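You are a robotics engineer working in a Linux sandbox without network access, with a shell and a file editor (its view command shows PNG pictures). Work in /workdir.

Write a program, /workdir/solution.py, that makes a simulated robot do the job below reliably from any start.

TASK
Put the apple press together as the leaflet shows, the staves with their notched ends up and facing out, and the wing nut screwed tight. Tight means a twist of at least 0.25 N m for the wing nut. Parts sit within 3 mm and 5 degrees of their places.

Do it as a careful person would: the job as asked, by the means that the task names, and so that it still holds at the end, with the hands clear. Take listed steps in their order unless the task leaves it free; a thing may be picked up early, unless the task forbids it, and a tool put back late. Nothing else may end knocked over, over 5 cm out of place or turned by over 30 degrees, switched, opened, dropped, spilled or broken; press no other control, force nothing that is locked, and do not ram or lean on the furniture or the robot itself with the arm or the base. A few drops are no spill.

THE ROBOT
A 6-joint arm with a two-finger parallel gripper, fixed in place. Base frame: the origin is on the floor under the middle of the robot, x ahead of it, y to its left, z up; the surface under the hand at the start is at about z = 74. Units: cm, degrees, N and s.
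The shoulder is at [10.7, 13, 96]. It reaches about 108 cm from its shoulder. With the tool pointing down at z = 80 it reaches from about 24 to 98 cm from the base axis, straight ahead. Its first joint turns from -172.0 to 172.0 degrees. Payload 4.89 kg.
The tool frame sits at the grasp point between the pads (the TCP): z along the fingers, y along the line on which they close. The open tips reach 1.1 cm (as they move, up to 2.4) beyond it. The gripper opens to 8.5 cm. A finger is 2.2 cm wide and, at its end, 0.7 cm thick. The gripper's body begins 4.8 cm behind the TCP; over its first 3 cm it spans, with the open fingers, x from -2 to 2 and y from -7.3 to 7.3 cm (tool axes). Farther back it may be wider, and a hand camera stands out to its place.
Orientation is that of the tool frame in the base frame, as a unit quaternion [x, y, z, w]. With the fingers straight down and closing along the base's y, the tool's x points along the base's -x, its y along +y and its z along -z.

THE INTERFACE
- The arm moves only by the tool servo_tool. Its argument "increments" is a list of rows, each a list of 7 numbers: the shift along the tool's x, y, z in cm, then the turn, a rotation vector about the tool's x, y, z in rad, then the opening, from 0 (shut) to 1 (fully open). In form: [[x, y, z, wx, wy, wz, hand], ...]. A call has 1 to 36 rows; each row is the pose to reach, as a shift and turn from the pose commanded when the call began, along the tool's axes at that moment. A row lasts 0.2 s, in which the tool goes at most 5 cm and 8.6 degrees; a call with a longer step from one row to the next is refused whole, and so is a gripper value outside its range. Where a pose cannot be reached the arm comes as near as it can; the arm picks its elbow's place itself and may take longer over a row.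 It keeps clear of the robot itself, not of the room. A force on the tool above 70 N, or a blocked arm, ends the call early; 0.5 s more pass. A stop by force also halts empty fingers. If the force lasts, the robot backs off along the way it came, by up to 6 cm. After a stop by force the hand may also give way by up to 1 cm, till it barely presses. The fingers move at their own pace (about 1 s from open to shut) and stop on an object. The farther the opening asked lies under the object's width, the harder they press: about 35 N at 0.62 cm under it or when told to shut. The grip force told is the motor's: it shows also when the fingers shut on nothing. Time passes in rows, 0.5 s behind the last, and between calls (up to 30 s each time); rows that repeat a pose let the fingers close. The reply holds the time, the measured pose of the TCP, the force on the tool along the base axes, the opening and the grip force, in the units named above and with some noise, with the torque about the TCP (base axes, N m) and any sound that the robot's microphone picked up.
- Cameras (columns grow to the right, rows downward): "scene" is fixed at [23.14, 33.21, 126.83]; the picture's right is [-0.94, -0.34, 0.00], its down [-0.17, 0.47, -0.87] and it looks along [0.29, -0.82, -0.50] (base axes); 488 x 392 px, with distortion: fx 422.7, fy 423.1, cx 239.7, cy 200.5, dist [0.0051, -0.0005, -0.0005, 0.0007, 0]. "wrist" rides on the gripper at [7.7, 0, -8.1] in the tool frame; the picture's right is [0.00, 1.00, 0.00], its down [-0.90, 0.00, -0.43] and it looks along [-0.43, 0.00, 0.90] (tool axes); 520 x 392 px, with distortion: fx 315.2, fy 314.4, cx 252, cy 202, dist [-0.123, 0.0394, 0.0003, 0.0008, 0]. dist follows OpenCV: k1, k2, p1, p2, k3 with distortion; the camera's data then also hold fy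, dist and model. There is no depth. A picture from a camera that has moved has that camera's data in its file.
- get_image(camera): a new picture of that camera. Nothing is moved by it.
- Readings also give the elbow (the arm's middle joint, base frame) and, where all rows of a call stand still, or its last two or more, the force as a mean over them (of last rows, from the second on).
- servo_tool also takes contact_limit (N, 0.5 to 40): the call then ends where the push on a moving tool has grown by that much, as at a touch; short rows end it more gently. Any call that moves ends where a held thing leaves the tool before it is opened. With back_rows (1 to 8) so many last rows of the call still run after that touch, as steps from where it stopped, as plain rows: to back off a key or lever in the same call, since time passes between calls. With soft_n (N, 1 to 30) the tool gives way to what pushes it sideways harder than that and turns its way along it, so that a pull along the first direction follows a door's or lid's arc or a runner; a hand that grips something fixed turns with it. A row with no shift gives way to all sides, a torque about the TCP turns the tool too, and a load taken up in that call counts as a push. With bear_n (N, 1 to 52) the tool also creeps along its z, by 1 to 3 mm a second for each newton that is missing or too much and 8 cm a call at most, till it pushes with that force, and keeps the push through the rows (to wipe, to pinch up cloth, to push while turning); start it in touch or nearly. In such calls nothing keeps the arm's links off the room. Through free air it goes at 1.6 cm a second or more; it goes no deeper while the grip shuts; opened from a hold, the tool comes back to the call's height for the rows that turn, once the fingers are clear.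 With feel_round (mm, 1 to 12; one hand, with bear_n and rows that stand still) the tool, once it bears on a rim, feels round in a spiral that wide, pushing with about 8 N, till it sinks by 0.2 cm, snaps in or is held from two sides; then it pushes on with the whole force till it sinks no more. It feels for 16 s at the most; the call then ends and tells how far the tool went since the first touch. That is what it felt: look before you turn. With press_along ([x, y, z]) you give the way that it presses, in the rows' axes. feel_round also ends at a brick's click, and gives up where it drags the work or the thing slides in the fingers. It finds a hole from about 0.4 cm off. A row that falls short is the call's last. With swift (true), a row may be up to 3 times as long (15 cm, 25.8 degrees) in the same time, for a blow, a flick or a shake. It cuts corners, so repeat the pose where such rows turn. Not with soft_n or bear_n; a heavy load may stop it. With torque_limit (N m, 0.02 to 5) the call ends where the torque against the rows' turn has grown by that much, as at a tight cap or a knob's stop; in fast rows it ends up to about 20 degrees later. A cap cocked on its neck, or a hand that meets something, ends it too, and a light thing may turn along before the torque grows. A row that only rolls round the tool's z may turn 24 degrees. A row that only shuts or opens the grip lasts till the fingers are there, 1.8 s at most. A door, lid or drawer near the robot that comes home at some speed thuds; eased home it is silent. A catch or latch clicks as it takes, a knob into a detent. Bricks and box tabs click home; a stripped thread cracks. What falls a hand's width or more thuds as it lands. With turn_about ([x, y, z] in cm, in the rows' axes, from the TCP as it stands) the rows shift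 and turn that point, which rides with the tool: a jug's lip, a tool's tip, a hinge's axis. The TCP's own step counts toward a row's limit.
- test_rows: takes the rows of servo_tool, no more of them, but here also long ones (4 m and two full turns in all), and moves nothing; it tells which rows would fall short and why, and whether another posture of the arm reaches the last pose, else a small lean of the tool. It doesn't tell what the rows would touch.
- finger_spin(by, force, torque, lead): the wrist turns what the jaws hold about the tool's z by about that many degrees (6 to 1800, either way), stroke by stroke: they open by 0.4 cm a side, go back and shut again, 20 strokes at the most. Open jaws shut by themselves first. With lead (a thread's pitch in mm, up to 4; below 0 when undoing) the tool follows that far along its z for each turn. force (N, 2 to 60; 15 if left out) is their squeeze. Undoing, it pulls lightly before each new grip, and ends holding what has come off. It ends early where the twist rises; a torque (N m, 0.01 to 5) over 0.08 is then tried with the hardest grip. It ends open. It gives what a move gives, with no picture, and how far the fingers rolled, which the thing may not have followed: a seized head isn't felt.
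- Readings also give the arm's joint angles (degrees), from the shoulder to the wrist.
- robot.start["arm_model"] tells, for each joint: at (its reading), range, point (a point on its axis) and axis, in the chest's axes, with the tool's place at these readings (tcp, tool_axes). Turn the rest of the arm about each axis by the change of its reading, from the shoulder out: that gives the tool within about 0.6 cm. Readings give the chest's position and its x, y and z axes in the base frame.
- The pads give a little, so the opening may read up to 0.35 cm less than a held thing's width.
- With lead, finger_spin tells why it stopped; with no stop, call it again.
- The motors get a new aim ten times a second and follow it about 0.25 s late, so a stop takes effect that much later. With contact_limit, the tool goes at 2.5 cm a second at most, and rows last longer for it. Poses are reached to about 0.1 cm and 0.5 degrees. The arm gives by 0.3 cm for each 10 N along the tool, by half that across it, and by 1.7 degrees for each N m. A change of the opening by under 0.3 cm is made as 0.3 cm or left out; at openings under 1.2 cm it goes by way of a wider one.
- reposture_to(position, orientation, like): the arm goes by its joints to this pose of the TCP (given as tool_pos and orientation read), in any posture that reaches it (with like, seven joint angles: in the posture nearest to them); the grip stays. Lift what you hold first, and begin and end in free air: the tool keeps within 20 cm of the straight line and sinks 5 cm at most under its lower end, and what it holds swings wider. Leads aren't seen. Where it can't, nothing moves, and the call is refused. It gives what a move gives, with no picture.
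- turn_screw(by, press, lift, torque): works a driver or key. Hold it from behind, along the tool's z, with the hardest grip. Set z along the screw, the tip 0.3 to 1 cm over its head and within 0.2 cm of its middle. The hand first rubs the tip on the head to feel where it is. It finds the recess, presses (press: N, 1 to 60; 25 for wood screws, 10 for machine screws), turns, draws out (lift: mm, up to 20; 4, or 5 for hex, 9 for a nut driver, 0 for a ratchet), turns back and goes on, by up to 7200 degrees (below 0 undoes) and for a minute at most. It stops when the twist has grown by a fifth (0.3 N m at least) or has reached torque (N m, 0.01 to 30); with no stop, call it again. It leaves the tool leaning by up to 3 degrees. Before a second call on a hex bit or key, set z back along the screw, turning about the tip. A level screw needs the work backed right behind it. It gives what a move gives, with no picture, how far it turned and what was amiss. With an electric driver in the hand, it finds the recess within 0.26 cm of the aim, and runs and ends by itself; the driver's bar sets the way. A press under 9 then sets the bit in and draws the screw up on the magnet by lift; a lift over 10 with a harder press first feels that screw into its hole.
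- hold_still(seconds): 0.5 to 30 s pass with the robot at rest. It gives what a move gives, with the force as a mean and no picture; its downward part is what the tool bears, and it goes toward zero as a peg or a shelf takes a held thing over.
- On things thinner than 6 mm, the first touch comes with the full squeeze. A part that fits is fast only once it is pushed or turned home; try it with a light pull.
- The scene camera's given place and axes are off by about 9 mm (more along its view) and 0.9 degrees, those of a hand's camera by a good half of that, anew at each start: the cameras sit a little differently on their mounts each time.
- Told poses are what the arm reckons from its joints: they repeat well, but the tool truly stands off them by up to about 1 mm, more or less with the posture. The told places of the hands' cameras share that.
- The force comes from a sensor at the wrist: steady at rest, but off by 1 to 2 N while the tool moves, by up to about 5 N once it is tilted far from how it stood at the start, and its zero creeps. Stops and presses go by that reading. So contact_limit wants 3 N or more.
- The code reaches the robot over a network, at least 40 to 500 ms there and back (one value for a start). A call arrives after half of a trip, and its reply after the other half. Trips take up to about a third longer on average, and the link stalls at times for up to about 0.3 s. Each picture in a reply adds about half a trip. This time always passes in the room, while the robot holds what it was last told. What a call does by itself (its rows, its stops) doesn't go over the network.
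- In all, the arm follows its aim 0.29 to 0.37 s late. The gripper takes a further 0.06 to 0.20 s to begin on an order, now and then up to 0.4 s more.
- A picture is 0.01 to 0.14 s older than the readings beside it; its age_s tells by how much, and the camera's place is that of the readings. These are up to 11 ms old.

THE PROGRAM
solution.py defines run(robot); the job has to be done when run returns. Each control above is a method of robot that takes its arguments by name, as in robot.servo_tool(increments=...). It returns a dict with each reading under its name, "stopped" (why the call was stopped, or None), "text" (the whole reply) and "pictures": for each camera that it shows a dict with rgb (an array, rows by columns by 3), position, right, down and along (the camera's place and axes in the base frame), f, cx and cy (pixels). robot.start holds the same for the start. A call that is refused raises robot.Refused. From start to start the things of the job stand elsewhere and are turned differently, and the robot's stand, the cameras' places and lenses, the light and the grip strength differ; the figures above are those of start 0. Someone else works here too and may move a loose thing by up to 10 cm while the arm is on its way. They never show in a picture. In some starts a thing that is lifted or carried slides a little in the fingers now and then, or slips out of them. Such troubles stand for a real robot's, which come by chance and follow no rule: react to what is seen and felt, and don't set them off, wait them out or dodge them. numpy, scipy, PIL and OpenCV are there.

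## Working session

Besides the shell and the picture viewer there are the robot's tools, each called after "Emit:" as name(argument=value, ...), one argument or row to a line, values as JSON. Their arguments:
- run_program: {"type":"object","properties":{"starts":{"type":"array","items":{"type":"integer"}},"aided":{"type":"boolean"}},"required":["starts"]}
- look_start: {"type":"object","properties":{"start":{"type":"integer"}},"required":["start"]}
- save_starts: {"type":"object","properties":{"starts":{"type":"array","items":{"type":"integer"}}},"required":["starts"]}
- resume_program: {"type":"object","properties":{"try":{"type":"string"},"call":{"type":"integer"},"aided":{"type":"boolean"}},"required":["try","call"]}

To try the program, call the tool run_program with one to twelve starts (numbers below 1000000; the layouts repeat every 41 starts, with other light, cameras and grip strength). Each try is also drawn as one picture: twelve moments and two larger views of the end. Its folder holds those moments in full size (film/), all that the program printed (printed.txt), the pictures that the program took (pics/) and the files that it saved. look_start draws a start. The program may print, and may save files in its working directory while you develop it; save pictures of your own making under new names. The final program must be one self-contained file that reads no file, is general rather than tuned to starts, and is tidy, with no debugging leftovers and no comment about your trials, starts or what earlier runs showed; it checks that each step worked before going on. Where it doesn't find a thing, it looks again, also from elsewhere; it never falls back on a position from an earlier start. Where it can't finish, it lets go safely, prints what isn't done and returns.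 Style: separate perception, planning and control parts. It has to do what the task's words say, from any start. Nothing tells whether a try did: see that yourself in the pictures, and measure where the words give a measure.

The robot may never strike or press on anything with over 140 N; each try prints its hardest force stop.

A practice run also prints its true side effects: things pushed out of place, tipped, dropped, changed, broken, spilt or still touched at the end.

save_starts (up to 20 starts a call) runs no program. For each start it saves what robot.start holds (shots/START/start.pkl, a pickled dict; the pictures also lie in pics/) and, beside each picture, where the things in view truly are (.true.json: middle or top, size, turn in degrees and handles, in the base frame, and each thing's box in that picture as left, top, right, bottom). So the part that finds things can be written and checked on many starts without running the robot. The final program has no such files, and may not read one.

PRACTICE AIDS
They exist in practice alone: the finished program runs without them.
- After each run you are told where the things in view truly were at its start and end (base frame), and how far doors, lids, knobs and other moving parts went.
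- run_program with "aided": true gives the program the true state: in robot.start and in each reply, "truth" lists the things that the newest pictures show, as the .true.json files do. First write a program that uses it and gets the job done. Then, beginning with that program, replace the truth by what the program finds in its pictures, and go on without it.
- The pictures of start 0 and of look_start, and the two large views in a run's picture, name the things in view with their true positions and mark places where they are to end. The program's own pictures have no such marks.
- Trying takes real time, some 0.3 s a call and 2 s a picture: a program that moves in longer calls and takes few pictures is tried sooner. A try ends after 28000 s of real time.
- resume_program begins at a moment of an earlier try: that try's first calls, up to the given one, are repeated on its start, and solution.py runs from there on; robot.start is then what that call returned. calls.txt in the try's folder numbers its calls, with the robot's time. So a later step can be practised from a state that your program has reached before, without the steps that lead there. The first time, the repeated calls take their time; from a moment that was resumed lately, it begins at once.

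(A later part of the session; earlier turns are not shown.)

View /workdir/runs/071_start3003/film.png

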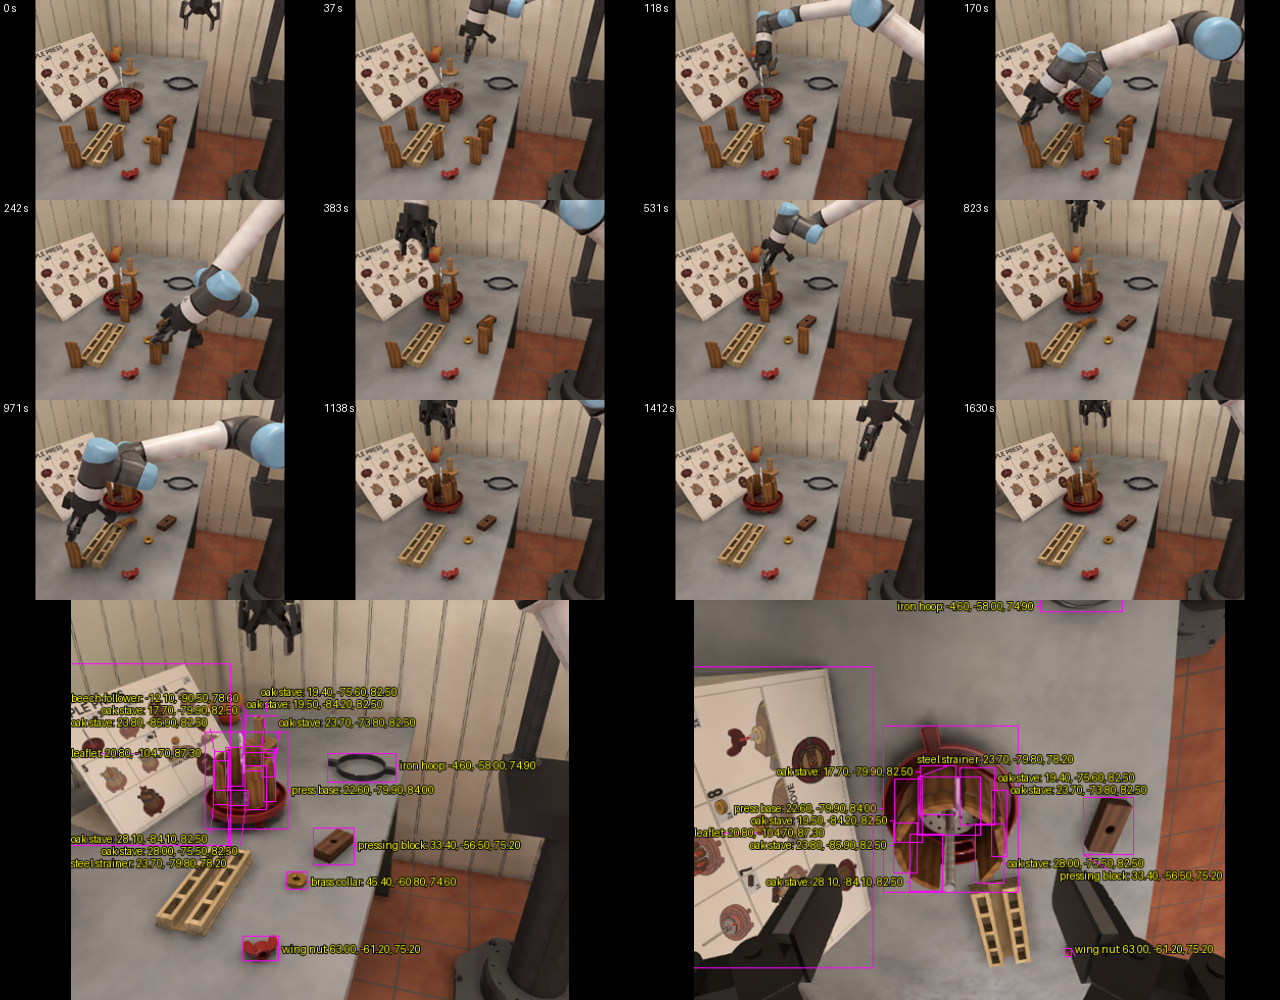

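View /workdir/runs/071_start8008/film.png

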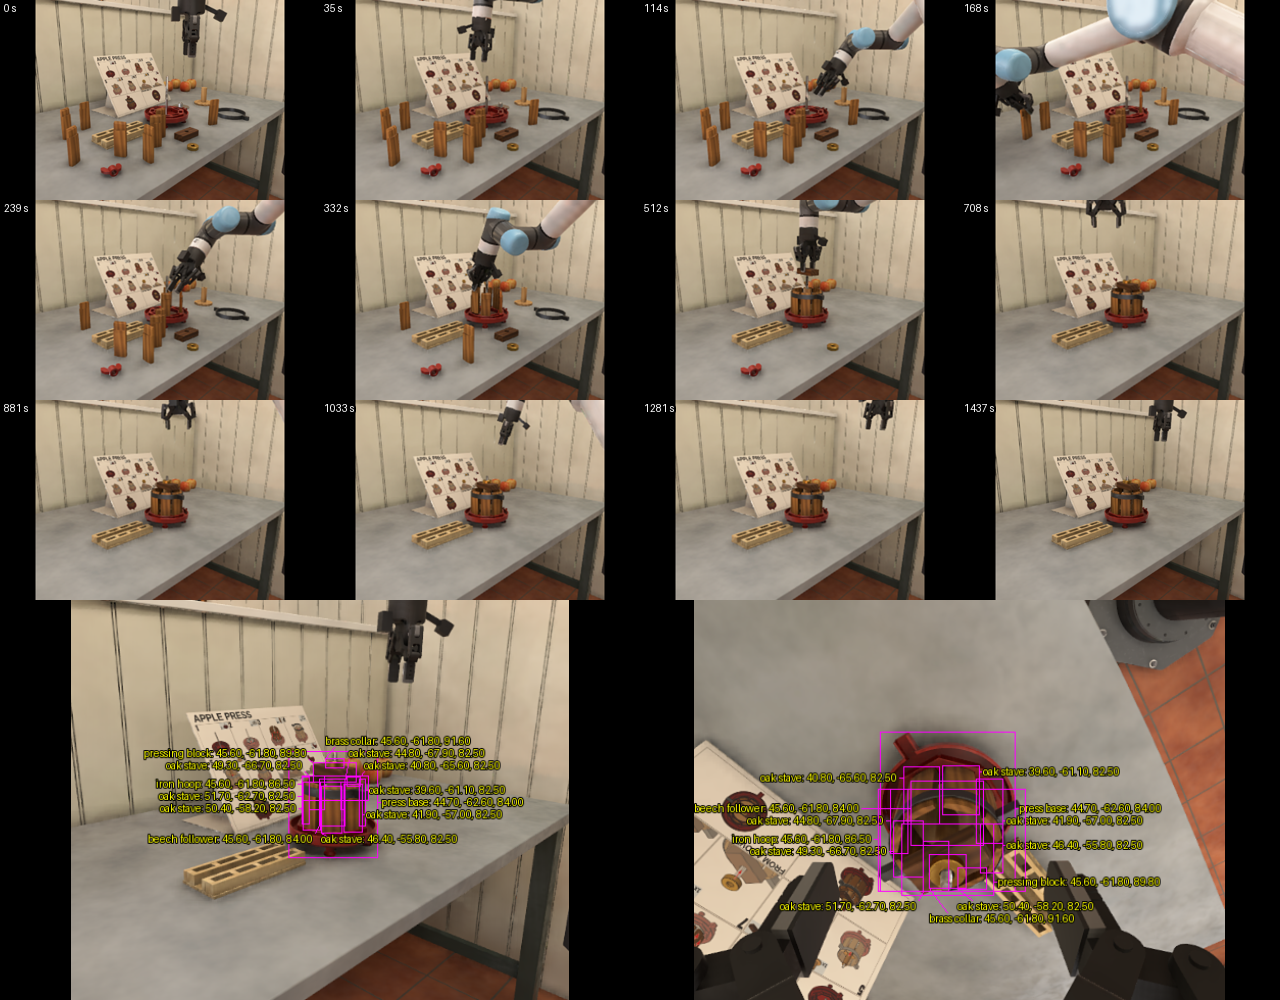

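```bash
cd /workdir; sed -n 1,400p dev/src/e_plan.py
```

```text
# =============================================================================
# Planning: the arm's joints, room to move, grasps and routes
# =============================================================================

SHOULDER = np.array([6.0, 0.0, 96.0])
UPPER_ARM, FOREARM, WRIST_SIDE, WRIST_DROP, HAND_LENGTH = 42.5, 39.22, 13.39, 10.0, 24.2
JOINT_LOW = np.array([-113.0, -85.0, 5.0, -55.0, 22.0, -172.0])
JOINT_HIGH = np.array([150.0, 105.0, 158.0, 255.0, 158.0, 172.0])
# For some swings of the first joint, the least lift of the second that keeps the arm off the robot's mast.
MAST_SWINGS = (-113, -110, -107, -104, -85, -10, 10, 20, 40, 75, 120, 150)
MAST_LIFTS = (37, 28, 0, -26, -70, -70, -39, -35, -16, -13.5, 2.5, 20)
FAR = 4.0
STAND_OFF = 9.0
BACKS = np.array([shift(z=-back) for back in (0, 2, 4.5, STAND_OFF)])


def swing_axes(swing):
    zero = np.zeros_like(swing)
    return np.stack([np.cos(swing), np.sin(swing), zero], -1), np.stack([-np.sin(swing), np.cos(swing), zero], -1)


def arm_at(joints):
    """For rows of six joint angles: the tool's poses, and the elbow and the three wrist joints."""
    swing, lift, bend, pitch, yaw, roll = np.radians(joints).T[..., None]
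    out, side = swing_axes(swing[:, 0])
    elbow = SHOULDER + UPPER_ARM * (np.sin(lift) * out + np.cos(lift) * UP)
    first = elbow + FOREARM * (np.sin(lift + bend) * out + np.cos(lift + bend) * UP)
    slope = lift + bend - pitch
    ahead = np.cos(slope) * out - np.sin(slope) * UP
    second = first + WRIST_SIDE * side
    third = second + WRIST_DROP * ahead
    z = np.cos(yaw) * side - np.sin(yaw) * (np.cos(slope) * UP + np.sin(slope) * out)
    x = -np.cos(roll) * ahead - np.sin(roll) * np.cross(z, ahead)
    poses = np.tile(np.eye(4), (len(joints), 1, 1))
    poses[:, :3] = np.stack([x, np.cross(z, x), z, third + HAND_LENGTH * z], -1)
    return poses, (elbow, first, second, third)


def joint_room(joints):
    """How far each joint is from the ends of its range."""
    room = np.minimum(joints - JOINT_LOW, JOINT_HIGH - joints)
    room[:, 1] = np.minimum(room[:, 1], joints[:, 1] - np.interp(joints[:, 0], MAST_SWINGS, MAST_LIFTS))
    return room


def joints_for(poses, slack=0):
    """The joint angles, elbow up, for each of the tool's poses; NaN where one is out of range by more than a slack."""
    x, z = poses[:, :3, 0], poses[:, :3, 2]
    third = poses[:, :3, 3] - HAND_LENGTH * z - SHOULDER
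    with np.errstate(invalid="ignore", divide="ignore"):
        swing = np.arctan2(third[:, 1], third[:, 0]) - np.arcsin(WRIST_SIDE / np.hypot(third[:, 0], third[:, 1]))
        out, side = swing_axes(swing)
        ahead = unit(np.cross(z, side))
        first = third - WRIST_DROP * ahead
        along, up = (first * out).sum(1), first[:, 2]
        bend = np.arccos((along ** 2 + up ** 2 - UPPER_ARM ** 2 - FOREARM ** 2) / (2 * UPPER_ARM * FOREARM))
        lift = np.arctan2(along, up) - np.arctan2(FOREARM * np.sin(bend), UPPER_ARM + FOREARM * np.cos(bend))
        slope = np.arctan2(-ahead[:, 2], (ahead * out).sum(1))
        roll = np.arctan2(-(x * np.cross(z, ahead)).sum(1), -(x * ahead).sum(1))
        joints = np.degrees(np.c_[swing, lift, bend, lift + bend - slope, np.arccos((z * side).sum(1)), roll])
        joints[~(joint_room(joints) > -slack).all(1)] = np.nan
    return joints


def eased(pose):
    """For a pose just out of the joints' ranges, one a little above it that is turned so as to be within them."""
    joints = np.clip(joints_for(pose[None], 30), JOINT_LOW + 4, JOINT_HIGH - 4)
    return pose if np.isnan(joints).any() else frame(arm_at(joints)[0][0, :3, :3], pose[:3, 3] + 2 * UP)


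def strain(joints):
    """How near each posture is to the ends of the joints' ranges."""
    return (np.clip(1 - joint_room(joints) / [12, 10, 30, 30, 28, 12], 0, 1) ** 2).sum(1)


def arm_balls(joints):
    """Balls that cover the arm behind the gripper, and how far they and the hand keep from the robot itself."""
    poses, (elbow, first, second, third) = arm_at(joints)
    side, z = (second - first) / WRIST_SIDE, poses[:, :3, 2]

    def chain(a, b, count):
        return a[:, None] + (b - a)[:, None] * np.linspace(0, 1, count)[:, None]

    upper = chain(SHOULDER + 13.8 * side, elbow + 13.8 * side, 8)
    fore = chain(elbow, first, 9)
    wrist = np.concatenate([chain(first - 2 * side, second, 4), chain(second, third, 3)], 1)
    hand = chain(third - 2 * z, third + 9 * z, 4)
    balls = np.concatenate([upper, fore, wrist, hand], 1)
    radii = np.repeat([6.5, 5.0, 7.6, 5.0, 4.8], [8, 8, 1, 7, 4])
    corners = np.array([(8.2, 0, -10.3), (0, 5, -7), (0, -5, -7), (0, 0, 0), (-3.5, 0, -10.5), (0, 0, -12)])
    outer = np.concatenate([corners @ poses[:, :3, :3].swapaxes(1, 2) + poses[:, None, :3, 3], hand], 1)
    column = np.broadcast_to(SHOULDER + np.outer(np.arange(-40, 8, 6), UP), (len(joints), 8, 3))
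    inner = np.concatenate([upper, fore, column], 1)
    apart = np.linalg.norm(outer[:, :, None] - inner[:, None], axis=-1)
    apart -= np.repeat([3.0, 4.5], [6, 4])[:, None] + np.repeat([7.0, 5.0, 11.0], [8, 9, 8])
    return balls, radii, apart.min((1, 2))


class Cloud:
    """Points on the skin of some solids, in bunches, for quick tests of distance."""

    def __init__(self, solids, spacing=1.0):
        points = np.concatenate([solid.skin(spacing) for solid in solids])
        bunches = [points[np.unique(np.round(points / 0.35), axis=0, return_index=True)[1]]]
        while len(bunches[0]) > 40:
            ordered = [bunch[np.argsort(bunch[:, np.ptp(bunch, axis=0).argmax()])] for bunch in bunches]
            bunches = [half for bunch in ordered for half in np.array_split(bunch, 2)]
        self.points = np.array([np.resize(bunch, (len(bunches[0]), 3)) for bunch in bunches])
        self.centres = (self.points.min(1) + self.points.max(1)) / 2
        self.radii = np.linalg.norm(self.points - self.centres[:, None], axis=2).max(1)

    def distance(self, poses, things):
        """For each pose of the cloud, its distance to the nearest of the things, up to FAR."""
        least = np.full(len(poses), FAR)
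        for thing in things:
            local = (inverse(thing.pose) @ poses)[:, :3].swapaxes(1, 2)
            rough = thing.shape.distance(self.centres @ local[:, :3] + local[:, 3:])
            bound = np.minimum(least, (rough + self.radii).min(1) + 1e-6)
            pose, bunch = np.nonzero(rough - self.radii < bound[:, None])
            fine = thing.shape.distance(self.points[bunch] @ local[pose, :3] + local[pose, 3:])
            np.minimum.at(least, pose, fine.min(1))
        return least


@functools.lru_cache(None)
def hand_cloud(opening):
    return Cloud(make_hand(opening).bulk)


@functools.lru_cache(None)
def shape_cloud(shape):
    return Cloud(shape.bulk)


def room_between(part, other):
    return shape_cloud(part.shape).distance(part.pose[None], [other])[0]


TABLE_TOP = Thing(Shape("table", "table", [box((-300, 300), (-300, 300), (-50, 0))]), flat(0, 0))


def clearances(poses, opening, things, own=()):
    """For each pose of the tool: its joints, the room between robot and things, and that to the table and own.

    The room is below zero where the pose is out of reach.
    """
    joints = joints_for(poses)
    room, under = np.full((2, len(poses)), -1.0)
    live = np.nonzero(~np.isnan(joints[:, 0]))[0]
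    cloud = hand_cloud(round(min(opening, WIDEST), 1))
    under[live] = cloud.distance(poses[live], [TABLE_TOP, *own])
    live = live[under[live] > -0.5]
    if len(live):
        balls, radii, least = arm_balls(joints[live])
        least = np.where(least > 0, FAR, -1)
        for thing in [TABLE_TOP, *things]:
            least = np.minimum(least, (thing.shape.distance(carry(inverse(thing.pose), balls)) - radii).min(1))
        room[live] = np.minimum(least, cloud.distance(poses[live], things))
    return joints, room, under


Grasp = namedtuple("Grasp", "pose width cost berth", defaults=[2.4])


def pinches(lowest, closing, down, width, tilts, cost=0.0, best=0.0):
    """Grasps that close along an axis, leaning about it from down, with the pads reaching as far as lowest."""
    closing, down = np.array(closing, float), np.array(down, float)
    across = np.cross(closing, down)
    grasps = []
    for tilt, sign in itertools.product(tilts, (1, -1)):
        s, c = np.sin(np.radians(tilt)), np.cos(np.radians(tilt))
        z, y = c * down - s * across, sign * closing
        tip = lowest - 1.1 * abs(s) * down - 1.2 * s * across
        pose = frame(np.c_[np.cross(y, z), y, z], tip - tip_reach(width) * z)
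        grasps.append(Grasp(pose, width, cost + (abs(abs(tilt) - best) / 30) ** 2))
    return grasps


def either_side(heights, depth, closing, down, *details):
    """Pinches at some heights of a part that lies on one side or the other, reaching a depth past its axis."""
    return [grasp for height in heights for way in (down, -down)
            for grasp in pinches(height * UP + depth * way, closing, way, *details)]


def camera_low(grasps):
    """The grasps in which the camera is on the lower side of the hand, and sees what hangs under it."""
    return [grasp for grasp in grasps if grasp.pose[2, 0] < 0]


def both_ways(*tilts):
    return sorted({sign * tilt for tilt in tilts for sign in (1, -1)})


def spins(step_degrees):
    return np.array([turn("z", angle) for angle in np.arange(0, 360, step_degrees)])


class Handling:
    """How a part may be held.

    grasps are for putting it on the press, others only for setting it down elsewhere, upright or else
    in one of the tilts; turns leave it looking the same; it comes down on its place from the height entry.
    In cramped places each grasp may also be made with the fingers less far apart.
    """

    def __init__(self, grasps, others, turns, entry, tilts=()):
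        cramped = [grasp._replace(cost=grasp.cost + 2, berth=0.9) for grasp in grasps + others]
        self.grasps, self.turns, self.entry, self.tilts = grasps + others + cramped, turns, entry, tilts
        self.final = np.arange(len(self.grasps)) < len(grasps)


X, Y, Z = np.eye(3)
RIM_PINCHES = [grasp._replace(berth=6.8) for grasp in pinches((0, 2.8, SIEVE_TOP / 2), Z, -Y, SIEVE_TOP, (0,), 2.0)]
HANDLING = {
    STAVE: Handling(
        camera_low(pinches((STAVE_HEAD, 0, 8.9), X, -Z, 1.05, both_ways(8, 16, 24, 32, 40), best=24)),
        pinches((STAVE_HEAD, 0, 8.9), X, -Z, 1.05, both_ways(0, 52, 64, 76), 0.3)
        + pinches((0, 0, 7.8), Y, -Z, 3.8, both_ways(0, 12, 24, 36, 48, 60, 72, 84), 0.3)
        + either_side([7.0], 0.48, Y, X, 3.8, both_ways(0, 20, 35, 45, 55), 0.3, 45)
        + either_side([1.3, 3.0, 5.0, 9.3], 0.48, Y, X, 3.8, both_ways(0, 22, 45), 1.0, 22)
        + either_side([2.0, 5.5], 0.6, X, Y, 1.4, both_ways(0, 25, 50), 1.0)
        + either_side([5.5], -0.7, X, Y, 1.4, both_ways(0, 15, 30), 1.5)
        + pinches((0, 0, 2.0), X, Z, 1.4, both_ways(0, 25, 50), 1.0)
        + pinches((0, 0, 1.7), Y, Z, 3.8, both_ways(0, 20, 40, 60, 75), 2.0)
        + pinches((STAVE_HEAD, 0, 9.4), Y, -Z, 3.8, both_ways(0, 20, 40, 60, 72), 2.0),
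        spins(360), RING_TOP - FLOOR, [turn("y", 90), turn("y", -90), turn("x", 90), turn("x", -90)]),
    STRAINER: Handling(
        pinches((0, 0, 0.6), X, -Z, 2.4, (32, 38, 44, 50, 56), best=38),
        pinches((0, 0, 0.6), X, -Z, 2.4, (0, 15, 64)) + RIM_PINCHES,
        spins(15), SPINDLE_TOP - FLOOR, [turn("x", 45)]),
    HOOP: Handling(
        pinches((8.3, 0, 0.2), Y, -Z, 1.35, (0, -12, -24, -36, -48), best=12), [], spins(180), 2.5),
    FOLLOWER: Handling(
        pinches((0, 0, 7.0), X, -Z, 2.95, (20, 28, 36, 44, 52), best=24),
        pinches((0, 0, 6.0), X, -Z, 2.95, (0, 20, 40, 55, 65, 72, 80, 88, 100, 113, 130)), spins(15), 14.5,
        [FOLLOWER_ON_SIDE]),
    BLOCK: Handling(
        pinches((0, 0, 0.5), Y, -Z, 4.2, both_ways(0, 12, 24, 36, 48)),
        pinches((0, 0.5, 1.17), Z, -Y, 2.35, both_ways(0, 20), 2.0), spins(180), 5.3, [turn("x", 48), turn("x", 132)]),
    COLLAR: Handling(
        pinches((0, 0, 0.15), X, -Z, 3.7, (0, 12, 24, 36)),
        pinches((0, 0, 0.15), X, -Z, 3.7, (48, 56)), spins(15), 2.9),
    NUT: Handling(
        pinches((0, 0, 1.0), X, -Z, NUT_SPAN, (0,)),
        either_side([2.06], 1.03, X, Y, NUT_SPAN, both_ways(0, 30, 38, 45, 52), 0.0, 45)
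        + either_side([1.55], 1.03, X, Y, NUT_SPAN, both_ways(38, 45, 52), 2.0, 45)
        + either_side([1.0], 0.55, Z, Y, 2.0, (0,), 2.0)
        + pinches((0, 0, 2.9), X, Z, NUT_SPAN, both_ways(0, 20), 2.0) + pinches((0, 0, 1.8), Y, Z, 2.3, (0,), 2.0),
        spins(180), SPINDLE_TOP - THREAD_START, [turn("x", 90), turn("x", -90), turn("x", 180)]),
}


def jaws_round(grasp, taking):
    """The opening with which the hand comes to a part or leaves it."""
    return min(grasp.width + (grasp.berth if taking else min(grasp.berth, 1.2)), WIDEST)


def pinned(shape, pose, things):
    """Whether something overhangs a part, so that it can't be lifted straight up."""
    room = shape_cloud(shape).distance(np.array([raised(pose, height) for height in (0, 1.2, 2.5)]), things)
    return room.min() < min(room[0], 0) - 0.35


def grasp_costs(shape, pose, things, shunned, taking, rise, usable):
    """For each usable grasp and each turn of a part at this pose, the cost of taking or leaving it there.

    Poses of the tool like those shunned cost more, and none is tried a third time for taking.
    """
    handling = HANDLING[shape]
    costs = np.full((len(handling.grasps), len(handling.turns)), np.inf)
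    if taking and rise and pinned(shape, pose, things):
        return costs
    rises = np.array([shift(z=height) for height in np.linspace(0, rise, int(rise / 2.5) + 2)[1:]])
    for width, berth in {(grasp.width, grasp.berth) for grasp in handling.grasps}:
        chosen = [k for k, grasp in enumerate(handling.grasps)
                  if usable[k] and (grasp.width, grasp.berth) == (width, berth)]
        if not chosen:
            continue
        tools = (pose @ handling.turns @ np.array([handling.grasps[k].pose for k in chosen])[:, None]).reshape(-1, 4, 4)
        opening = jaws_round(handling.grasps[chosen[0]], taking)
        stages = [(np.eye(4), back, opening, [Thing(shape, pose)]) for back in BACKS]
        stages += [(up, np.eye(4), width, []) for up in rises]
        live, worst = np.arange(len(tools)), np.zeros(len(tools))
        for up, back, jaws, own in stages:
            joints, room, under = clearances(up @ tools[live] @ back, jaws, things, own)
            if own and not back[2, 3]:
                first = np.full((len(tools), 6), np.nan)
                first[live] = joints
            cost = 2 * strain(joints) + 4 * np.clip(1 - room / 2, 0, 1) ** 2 + 6 * (room < 0.25)
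            worst[live] = np.maximum(worst[live], cost)
            live = live[(room > 0.25 * (berth > 1)) & (under > 0.08) & (np.abs(joints - first[live]).max(1) < 90)]
        found = np.full(len(tools), np.inf)
        found[live] = worst[live]
        failures = sum((np.linalg.norm((tools - other)[:, :3, 3], axis=1) < 2.5)
                       & ((tools * other)[:, :3, :3].sum((1, 2)) > 2.85) for other in shunned)
        costs[chosen] = np.where(taking & (failures > 1), np.inf, found + 4 * failures).reshape(len(chosen), -1)
    return costs + np.array([grasp.cost / 2 for grasp in handling.grasps])[:, None]


def straight(start, goal, spacing=2.0):
    distance, angle = gap(start, goal)
    count = int(np.ceil(max(distance / spacing, angle / (1.9 * spacing), 1e-9)))
    return np.array([between(start, goal, (k + 1) / count) for k in range(count)])


def sweep(start, goal):
    """The tool's poses while the joints go evenly from one posture to another."""
    a, b = joints_for(np.array([start, goal]))
    if np.abs(a - b).max() < 1e-6:
        return goal[None]
    poses = arm_at(np.linspace(a, b, 400))[0]
    moved = np.linalg.norm(np.diff(poses[:, :3, 3], axis=0), axis=1)
    turned = np.degrees(np.linalg.norm(np.diff(poses[:, :3, :3], axis=0), axis=(1, 2)) / np.sqrt(2))
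    way = np.cumsum(np.maximum(moved / 1.7, turned / 3.2))
    picked = np.searchsorted(way, np.linspace(0, way[-1], int(way[-1]) + 2)[1:-1])
    return np.concatenate([poses[picked + 1], goal[None]])


def aloft(pose, height):
    """The pose raised to a height, and drawn in or out as far as it takes to be in easy reach."""
    if pose[2, 3] >= height:
        return pose
    out = unit((pose[:3, 3] - SHOULDER) * [1, 1, 0])
    pulls = np.array([0, -1, 1, -2, 2, -4, 4, -6, 6, -9, 9, -12, 12, -16, -20])
    poses = np.array([shift(*(pull * out + (height - pose[2, 3]) * UP)) @ pose for pull in pulls])
    joints = joints_for(poses)
    cost = np.nan_to_num(np.abs(pulls) + 3 * strain(joints), nan=np.inf)
    return poses[cost.argmin()] if np.isfinite(cost.min()) else None


def loaded_clearances(poses, opening, things, held):
    """For each pose of the tool: its joints, and the rooms that robot and load have to the things and the table."""
    joints, *rooms = clearances(poses, opening, things)
    if held:
        rooms.append(shape_cloud(held.shape).distance(poses @ held.pose, [TABLE_TOP, *things]))
    return joints, np.array(rooms)


def passable(path, opening, things, held, margin):
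    """Whether robot and load keep the margin along a path; straight above its ends less will do."""
    path = path[np.isfinite(joints_for(path[:3])[:, 0]).argmax():]  # it may begin just beyond the reach reckoned with
    joints, rooms = loaded_clearances(path, opening, things, held)
    if np.isnan(joints).any() or np.abs(np.diff(joints, axis=0)).max() > 30:
        return False
    steps = np.diff(path, axis=0)
    lengths = np.linalg.norm(steps[:, :2, 3], axis=1) + 3 * np.linalg.norm(steps[:, :3, :3], axis=(1, 2))
    way = np.r_[0, np.cumsum(lengths)]
    for room in rooms:
        ends = np.minimum(min(room[0], 1) - 0.3 + 0.2 * way, min(room[-1], 1) - 0.3 + 0.2 * (way[-1] - way))
        if (room < np.minimum(margin, ends)).any():
            return False
    return True


def routes(start, goal, opening, things, held=None):
    """Yields free paths between two poses: the low and direct ones first."""
    def vias():
        for height in (0, *((83, 87) if held else ()), 92, 97, 102, 107, 112, 118):
            yield aloft(start, height), aloft(goal, height)
        for rise, height in itertools.product((5, 10), (102, 110, 118)):
            ends = [raised(pose, np.clip(height - pose[2, 3], 0, rise)) for pose in (start, goal)]
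            yield ends[0], aloft(start, height), aloft(goal, height), ends[1]
        joints = joints_for(np.array([start, goal]))
        for height, lift, bend in itertools.product((0, 100, 108, 116), (-5, -25), (85, 105)):
            tucked = [arm_at(np.array([[q[0], lift, bend, lift + bend + 10, 90, q[5]]]))[0][0] for q in joints]
            yield aloft(start, height), *tucked, aloft(goal, height)

    for margin in (3.0, 1.5):
        for via in vias():
            if any(pose is None for pose in via) or np.isnan(joints_for(np.array(via))).any():
                continue
            legs = [straight(start, via[0]), *map(sweep, via, via[1:]), straight(via[-1], goal)]
            if passable(np.concatenate([start[None], *legs]), opening, things, held, margin):
                yield np.concatenate([leg[(len(leg) - 1) % 2::2] for leg in legs])


def view_of(point, distance, heading, dip):
    """The tool's pose at which the camera looks at a point, toward a heading and so far below level."""
    return shift(*point) @ turn("z", heading + 90) @ turn("x", 90 + dip) @ shift(z=-distance) @ inverse(CAMERA_MOUNT)


def bearing(points):
    return np.degrees(np.arctan2(points[..., 1] - SHOULDER[1], points[..., 0] - SHOULDER[0]))


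def survey_views(middle):
    """Views from high above anything on the table, on arcs about the robot either side of a bearing."""
    arcs = [(33, 124, 72, side) for side in (-22, 9, 40)]
    arcs += [(radius, 122, 66, side) for radius, side in ((56, 38), (68, 24), (56, 10), (68, -4), (56, -18), (68, -30))]
    views = []
    for radius, height, dip, side in arcs:
        heading = max(middle + side, -90)
        views.append(view_of(carry(flat(*SHOULDER[:2], heading, 0), (radius, 0, height)), 0, heading, dip))
    return views


def views_near(point, distance, heading, dip, things, held):
    """Views of a point that are in easy reach and well clear of things, those most like the one asked for first."""
    options = list(itertools.product((0, 6, 12, 20), (0, -25, 25, -50, 50, -80, 80, 180), (0, -12, 12, -24)))
    poses = np.array([view_of(point, distance + far, heading + side, dip + up) for far, side, up in options])
```

```bash
cd /workdir; sed -n 401,629p dev/src/e_plan.py; cat dev/src/f_arm.py
```

```text
    joints, rooms = loaded_clearances(poses, WIDEST, things, held)
    cost = np.where(rooms.min(0) > 3.5, np.abs(options) @ [0.08, 0.02, 0.05] + 3 * strain(joints), np.inf)
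    return poses[np.argsort(cost)[:np.isfinite(cost).sum()]]


Move = namedtuple("Move", "grasp hold target entry final cost")
EASY = 6.0


def turned(move, spin):
    """The same move of the hand for a part that is turned by the inverse of a spin about its own axis."""
    return move._replace(hold=spin @ move.hold, target=move.target @ inverse(spin))


def levelling(part):
    """The turn about its axis that levels the wings of a nut on its side, which rests at any small roll."""
    if part.shape is not NUT or abs(part.pose[2, 2]) > 0.5:
        return np.eye(4)
    return turn("z", wrap(np.degrees(np.arctan2(-part.pose[2, 0], part.pose[2, 1])), 180))


def cut_off(part, things):
    """Whether the things leave no easy way to take a part."""
    every = np.ones(len(HANDLING[part.shape].grasps), bool)
    return grasp_costs(part.shape, part.pose @ levelling(part), things, (), True, 2.5, every).min() > EASY


def peril(points, table):
    """The cost of handling a part at these points, so near to the table's edge."""
    return (np.clip(table.distance(points) + 29, 0, None) / 5.5) ** 2


def carries(start, goal, opening, things, held, table):
    """Yields free paths for a load; one that hangs near the table's edge is drawn inward before it is raised."""
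    ways = np.concatenate([np.zeros((1, 3)), *(circle(radius, count=16) for radius in (6, 12, 18, 24))])
    here, there = carry(start, held.middle), carry(goal, held.middle)
    ways = ways[np.linalg.norm(ways, axis=1) <= np.linalg.norm((there - here)[:2])]
    length = np.linalg.norm(ways, axis=1) + np.linalg.norm((here + ways - there)[:, :2], axis=1)
    cost = peril(here + ways, table) + length / 8
    for way, rise in itertools.product(ways[np.argsort(cost)[:min((cost < cost[0] - 2).sum(), 16)]], (1, 5)):
        top = raised(start, rise)
        leg = np.concatenate([straight(start, top, 3), straight(top, shift(*way) @ top, 3)])
        there_and_back = np.concatenate([start[None], leg, leg[::-1], start[None]])
        if passable(there_and_back, opening, things, held, 3.0):
            for path in itertools.islice(routes(leg[-1], goal, opening, things, held), 2):
                yield np.concatenate([leg, path])
            break
    yield from routes(start, goal, opening, things, held)


def spots_for(shape, things, table, source, press):
    """Yields places with free table round them, each with its cost, the cheapest first.

    Good ones are in easy reach, well off the edge, and near to both a source and the press.
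    """
    points = grid(np.arange(-20, 100, 3.0), np.arange(-90, 90, 3.0), [TABLE + 1]).reshape(-1, 3)
    points = points[(table.distance(points) < -shape.radius - 3) & (bearing(points) > -95)]
    low, high = room_at(points, things), room_at(points + 8 * UP, things)
    cost = ((np.linalg.norm((points - SHOULDER)[:, :2], axis=1) - 62) / 13) ** 2 + peril(points, table)
    cost += np.clip(14 - np.minimum(low + 4, high), 0, None) ** 2 / 20
    cost += np.linalg.norm(points - source, axis=1) / 15 + np.linalg.norm(points - press, axis=1) / 25
    cost[np.minimum(low, high) < shape.radius + 2] = np.inf
    least = cost.min(initial=np.inf)
    while np.isfinite(cost.min(initial=np.inf)):
        spot = points[cost.argmin()]
        yield spot, cost.min() - least
        cost[np.linalg.norm(points - spot, axis=1) < 9] = np.inf


def overhead(shape, place):
    """How far above its place a part hangs clear of the press."""
    return max(HANDLING[shape].entry, TABLE + FLOOR + STAVE_HEIGHT - place[2, 3]) + 1.5


class Planner:
    """Plans the moves of parts of one shape toward their places."""

    def __init__(self, shape, places, things, table, shunned):
        self.shape, self.places, self.things, self.table, self.shunned = shape, places, things, table, shunned
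        self.handling = HANDLING[shape]
        self.every = np.ones(len(self.handling.grasps), bool)

    def costs(self, pose, part, taking, rise, usable):
        others = [thing for thing in self.things if thing is not part]
        return grasp_costs(self.shape, pose, others, self.shunned, taking, rise, usable)

    def mounting(self, part):
        return [self.costs(place, part, False, overhead(self.shape, place), self.handling.final)
                for place in self.places]

    def cheapest(self, taking, targets, leaving, onward, final):
        """The move with the least cost of taking, leaving and going on from there."""
        total = taking.min(1) + np.min(leaving, 2) + np.reshape(onward, (-1, 1))
        target, k = np.unravel_index(total.argmin(), total.shape)
        start, end = self.handling.turns[taking[k].argmin()], self.handling.turns[leaving[target][k].argmin()]
        grasp, entry = self.handling.grasps[k], self.handling.entry if final else 0.5
        return Move(grasp, start @ grasp.pose, targets[target] @ end @ inverse(start), entry, final, total.min())

    def direct(self, part):
        """The best way to take a part straight to one of the places."""
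        taking = self.costs(part.pose, part, True, 2.5, self.handling.final)
        return self.cheapest(taking, self.places, self.mounting(part), 0, True)

    def stops(self, spots, tilts, part, usable, finishing):
        """Poses of rest on some spots, the cost of each grasp there, and that of going on from each."""
        span = 360 if tilts else 360 / len(self.handling.turns)
        poses = [flat(*spot[:2], heading, 0) @ resting(self.shape, tilt)
                 for spot, _ in spots for heading in np.arange(0, span, 20) for tilt in tilts or [np.eye(4)]]
        there = [self.costs(pose, part, True, 2.5, usable) for pose in poses]
        onward = np.minimum((np.min(there, 2) + finishing).min(1), 3 * EASY)
        return poses, there, onward + EASY / 2 + np.repeat([cost for _, cost in spots], len(poses) // len(spots))

    def detour(self, taking, part=None):
        """The best way, if there is one, to a free spot on the table from which the part can be taken anew.

        The part is stood upright, or failing that laid down so that it can be stood up or mounted next.
        """
        others = [thing for thing in self.things if thing is not part]
        press = self.places[0][:3, 3]
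        source = part.middle if part else press
        spots = list(itertools.islice(spots_for(self.shape, others, self.table, source, press), 12))
        if not spots or np.isinf(taking.min()):
            return []

        def best(batches, *details):
            moves = []
            for batch in filter(None, batches):
                moves.append(self.cheapest(taking, *self.stops(batch, *details), False))
                if moves[-1].cost < 3 * EASY:
                    break
            return sorted([move for move in moves if np.isfinite(move.cost)], key=lambda move: move.cost)[:1]

        mounting = np.min(self.mounting(part), (0, 2))
        usable = np.isfinite(taking.min(1)) | self.handling.final
        upright = best([spots[k:k + 3] for k in (0, 3, 6, 9)], (), part, usable, mounting)
        if upright or not self.handling.tilts:
            return upright
        _, there, onward = self.stops(spots[:6], (), part, self.every, mounting)
        finishing = np.minimum(mounting, (np.min(there, 2) + onward[:, None]).min(0))
        return best([spots[k:k + 2] for k in (0, 2, 4)], self.handling.tilts, part, self.every, finishing)

    def fetch(self, parts):
        """The part that is best taken next, and its move."""
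        options = [(part, self.direct(part)) for part in parts]
        for part, move in sorted(options, key=lambda option: option[1].cost):
            if min(option[1].cost for option in options) > EASY + (len(options) > len(parts)) * 2 * EASY:
                options += [(part, move) for move in self.shift_aside(part)]
        return min(options, key=lambda option: option[1].cost)

    def shift_aside(self, part):
        """The move, if there is one, that takes a part to a free spot."""
        roll = levelling(part)
        moves = self.detour(self.costs(part.pose @ roll, part, True, 2.5, self.every), part)
        return [turned(move, roll) for move in moves]

    def set_aside(self, move):
        """The move, if there is one, that puts the part in the hand down on the table."""
        taking = np.array([[0 if grasp is move.grasp else np.inf] for grasp in self.handling.grasps])
        return [other._replace(hold=move.hold, target=other.target @ other.hold @ inverse(move.hold))
                for other in self.detour(taking)]

    def swing_back(self, part):
        """The grasp and the tool's path, if there are any, that turn a mounted part about the spindle to its place."""
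        place = self.places[0] @ like_turn(self.shape, self.places[0], part.pose)
        costs = sum(self.costs(pose, part, True, 0, self.every) for pose in (part.pose, place))
        k, spin = np.unravel_index(costs.argmin(), costs.shape)
        grasp, poses = self.handling.grasps[k], np.r_[part.pose[None], straight(part.pose, place, 1.0)]
        return [(grasp, poses @ self.handling.turns[spin] @ grasp.pose)] if np.isfinite(costs.min()) else []


def scoops(part, things):
    """Moves that take a strainer which stands on its hub: one finger goes under the rim, and tips it up in closing."""
    edge, moves = shift(0, -HUB_RADIUS, HUB_TOP), []
    for grasp, spin in itertools.product(RIM_PINCHES, spins(15)):
        hold = spin @ edge @ turn("x", -29) @ inverse(edge) @ grasp.pose
        joints, room, under = clearances(part.pose @ hold @ BACKS, jaws_round(grasp, True), things, [part])
        if room.min() > 0.5 and under.min() > 0.1:
            moves.append(Move(grasp, hold, part.pose, 0.5, False, strain(joints).max() - room.min() / FAR))
    return sorted(moves, key=lambda move: move.cost)


def ways_out(part, things, table):
    """The shifts that a hemmed-in part has room for, on the table and in reach; first those that free it most."""
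    cloud, every, found = shape_cloud(part.shape), np.ones(len(HANDLING[part.shape].grasps), bool), []
    for way in np.r_[circle(5, count=24), circle(10, count=24)]:
        poses = np.array([shift(*share * way) @ part.pose for share in np.linspace(0, 1, 9)])
        room = cloud.distance(poses, things)
        before, after = np.linalg.norm((poses[[0, -1], :3, 3] - SHOULDER)[:, :2], axis=1)
        safe = after < max(before, 88) and table.distance(part.middle + way) < -10
        if safe and room.min() > min(room[0] - 0.25, 0.5):
            cost = grasp_costs(part.shape, poses[-1] @ levelling(part), things, (), True, 2.5, every).min()
            found.append((min(cost, 2 * EASY) - room[-1] - room.min() + peril(part.middle + way, table), way))
    return [way for _, way in sorted(found, key=lambda pair: pair[0])]


def pushes(part, things, table):
    """Yields the tool's poses before and after a push that slides a part out with the shut fingertips."""
    leans = [(0, 0), *itertools.product((15, 30, 45), range(0, 360, 30))]
    tools = np.concatenate([turn("z", toward) @ turn("x", 180 + lean) @ spins(30) for lean, toward in leans])
    tools = tools @ shift(z=-tip_reach(0))
    sag = -(tools[:, 2] @ np.c_[make_hand(0).corners, np.ones(len(make_hand(0).corners))].T).min(1)
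    skin = carry(part.pose, shape_cloud(part.shape).points).reshape(-1, 3) - part.middle
    for way in ways_out(part, things, table):
        ahead = unit(way)
        behind = -(skin @ ahead)[np.abs(skin @ np.cross(UP, ahead)) < 1.5].min() + 1.7
        starts = shift(*part.middle[:2] - behind * ahead[:2], max(part.middle[2] - 0.8, TABLE + 0.3)) @ tools
        starts[:, 2, 3] += sag
        starts = starts[starts[:, :3, 2] @ ahead > -0.2]
        cost, stroke = 1 + starts[:, 2, 2], way + ahead
        for share, back in [*itertools.product((0, 1), (0, 2, 4.5, STAND_OFF)), (0.25, 0), (0.5, 0), (0.75, 0)]:
            poses = shift(*share * stroke) @ starts @ shift(z=-back)
            joints, room, under = clearances(poses, 0, things, [part] * (share == 0))
            cost = cost + strain(joints) + np.clip(1 - room / 2, 0, 1) ** 2
            free = (room > 0.2) & (under > 0.15)
            starts, cost = starts[free], cost[free]
        if len(starts):
            yield starts[cost.argmin()], shift(*stroke) @ starts[cost.argmin()]


def like_turn(shape, pose, other):
    """The turn that leaves a shape looking the same and brings its pose nearest to another."""
    turns = HANDLING[shape].turns
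    turns = spins(1) if len(turns) > 2 else turns
    return turns[(pose @ turns * other)[:, :3, :3].sum((1, 2)).argmax()]


def adapted(move, part, planned):
    """The move for a part whose pose is now better known, with the hand as near as may be to the planned pose."""
    return turned(move, like_turn(part.shape, part.pose, planned @ inverse(move.hold)))
# =============================================================================
# Control: moving the arm and working the gripper
# =============================================================================


class Setback(Exception):
    """A step did not come off and may be tried again; where is the point about which to look first."""

    def __init__(self, reason, where=None):
        super().__init__(reason)
        self.where = where


class Lost(Setback):
    """The part whose turn it is has not been seen anywhere."""


class Arm:
    """The robot's arm.

    All rows count from the pose last commanded, which is not told; aim is the estimate of it.
    After a touch it is known only roughly, and each move through free air then improves it.
    """

    def __init__(self, robot):
        self.robot, self.reading, self.eye = robot, robot.start, Eye()
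        self.aim, self.jaws, self.samples, self.load = self.pose, WIDEST, 1, None

    @property
    def pose(self):
        return frame(Rotation.from_quat(self.reading["orientation"]).as_matrix(), self.reading["tool_pos"])

    @property
    def opening(self):
        return self.reading["opening"]

    def rows(self, poses):
        """The poses as rows of the servo; turns run on smoothly past half a circle."""
        rows, last = [], np.zeros(3)
        for pose in poses:
            twist = to_twist(inverse(self.aim) @ pose)
            other_way = twist[3:] * (1 - 2 * np.pi / max(np.linalg.norm(twist[3:]), 1e-9))
            last = min(twist[3:], other_way, key=lambda turning: np.linalg.norm(turning - last))
            rows.append([*map(float, twist[:3]), *map(float, last), self.jaws / WIDEST])
        return rows

    def follow(self, poses, **options):
        """Goes through the poses; returns why it was stopped, if it was."""
        for first in range(0, len(poses), 20):
            batch = poses[first:first + 20]
            try:
                self.reading = self.robot.servo_tool(increments=self.rows(batch), **options)
            except self.robot.Refused as refusal:
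                raise Setback(f"a move was refused: {refusal}") from refusal
            stopped, self.aim = self.reading["stopped"], batch[-1]
            if stopped or "bear_n" in options or "soft_n" in options:
                self.aim, self.samples = self.pose, 0
            self.mind_load()
            if stopped:
                return stopped
        return None

    def mind_load(self):
        if self.load and self.opening < 0.4 * self.load.width:
            load, self.load = self.load, None
            raise Setback(f"the {load.shape.name} slipped out of the fingers", carry(self.pose, load.middle))

    def fly(self, poses):
        """Goes through the poses in free air."""
        stopped = self.follow(poses)
        if stopped or gap(self.pose, poses[-1])[0] > 1.5:
            self.aim, self.samples = self.pose, 0
            self.rest()
            raise Setback(stopped or "the arm fell short of its way", self.pose[:3, 3])
        self.samples = min(self.samples + 1, 6)
        self.aim = between(self.aim, self.pose, 1 / self.samples)

    def can_follow(self, poses):
        picked = np.unique(np.linspace(0, len(poses) - 1, 30).astype(int))
        try:
            return "would fall short" not in self.robot.test_rows(increments=self.rows(poses[picked]))
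        except self.robot.Refused:
            return False

    def glide(self, pose, spacing=2.0):
        self.fly(straight(self.aim, pose, spacing))

    def feel_toward(self, pose, spacing, limit, **options):
        """Moves toward a pose until the push has grown by the limit; returns whether it was stopped."""
        return bool(self.follow(straight(self.aim, pose, spacing), contact_limit=limit, **options))

    def line_up(self, pose, point):
        """Goes to a pose, with a point that rides on the tool exactly over its place."""
        self.glide(pose, 0.5)
        for _ in range(3):
            error = carry(self.pose, point) - carry(pose, point)
            if np.hypot(*error[:2]) < 0.04:
                break
            self.aim = shift(*error) @ pose
            self.follow([pose])

    def roll(self, degrees, **options):
        """Turns about the tool's own axis."""
        angles = np.linspace(0, degrees, int(abs(degrees) / 20) + 2)[1:]
        return self.follow([self.aim @ turn("z", angle) for angle in angles], **options)

    def set_jaws(self, opening):
        self.jaws = float(np.clip(opening, 0, WIDEST))
        return self.follow([self.aim] * 2)

    def rest(self):
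        self.reading = self.robot.hold_still(seconds=1.0)
        self.mind_load()

    def picture(self):
        Picture.time = self.reading["t"]  #D
        data = self.robot.get_image(camera="wrist")["pictures"]["wrist"]
        return Picture(data, self.eye, self.pose, self.opening, self.load)
```

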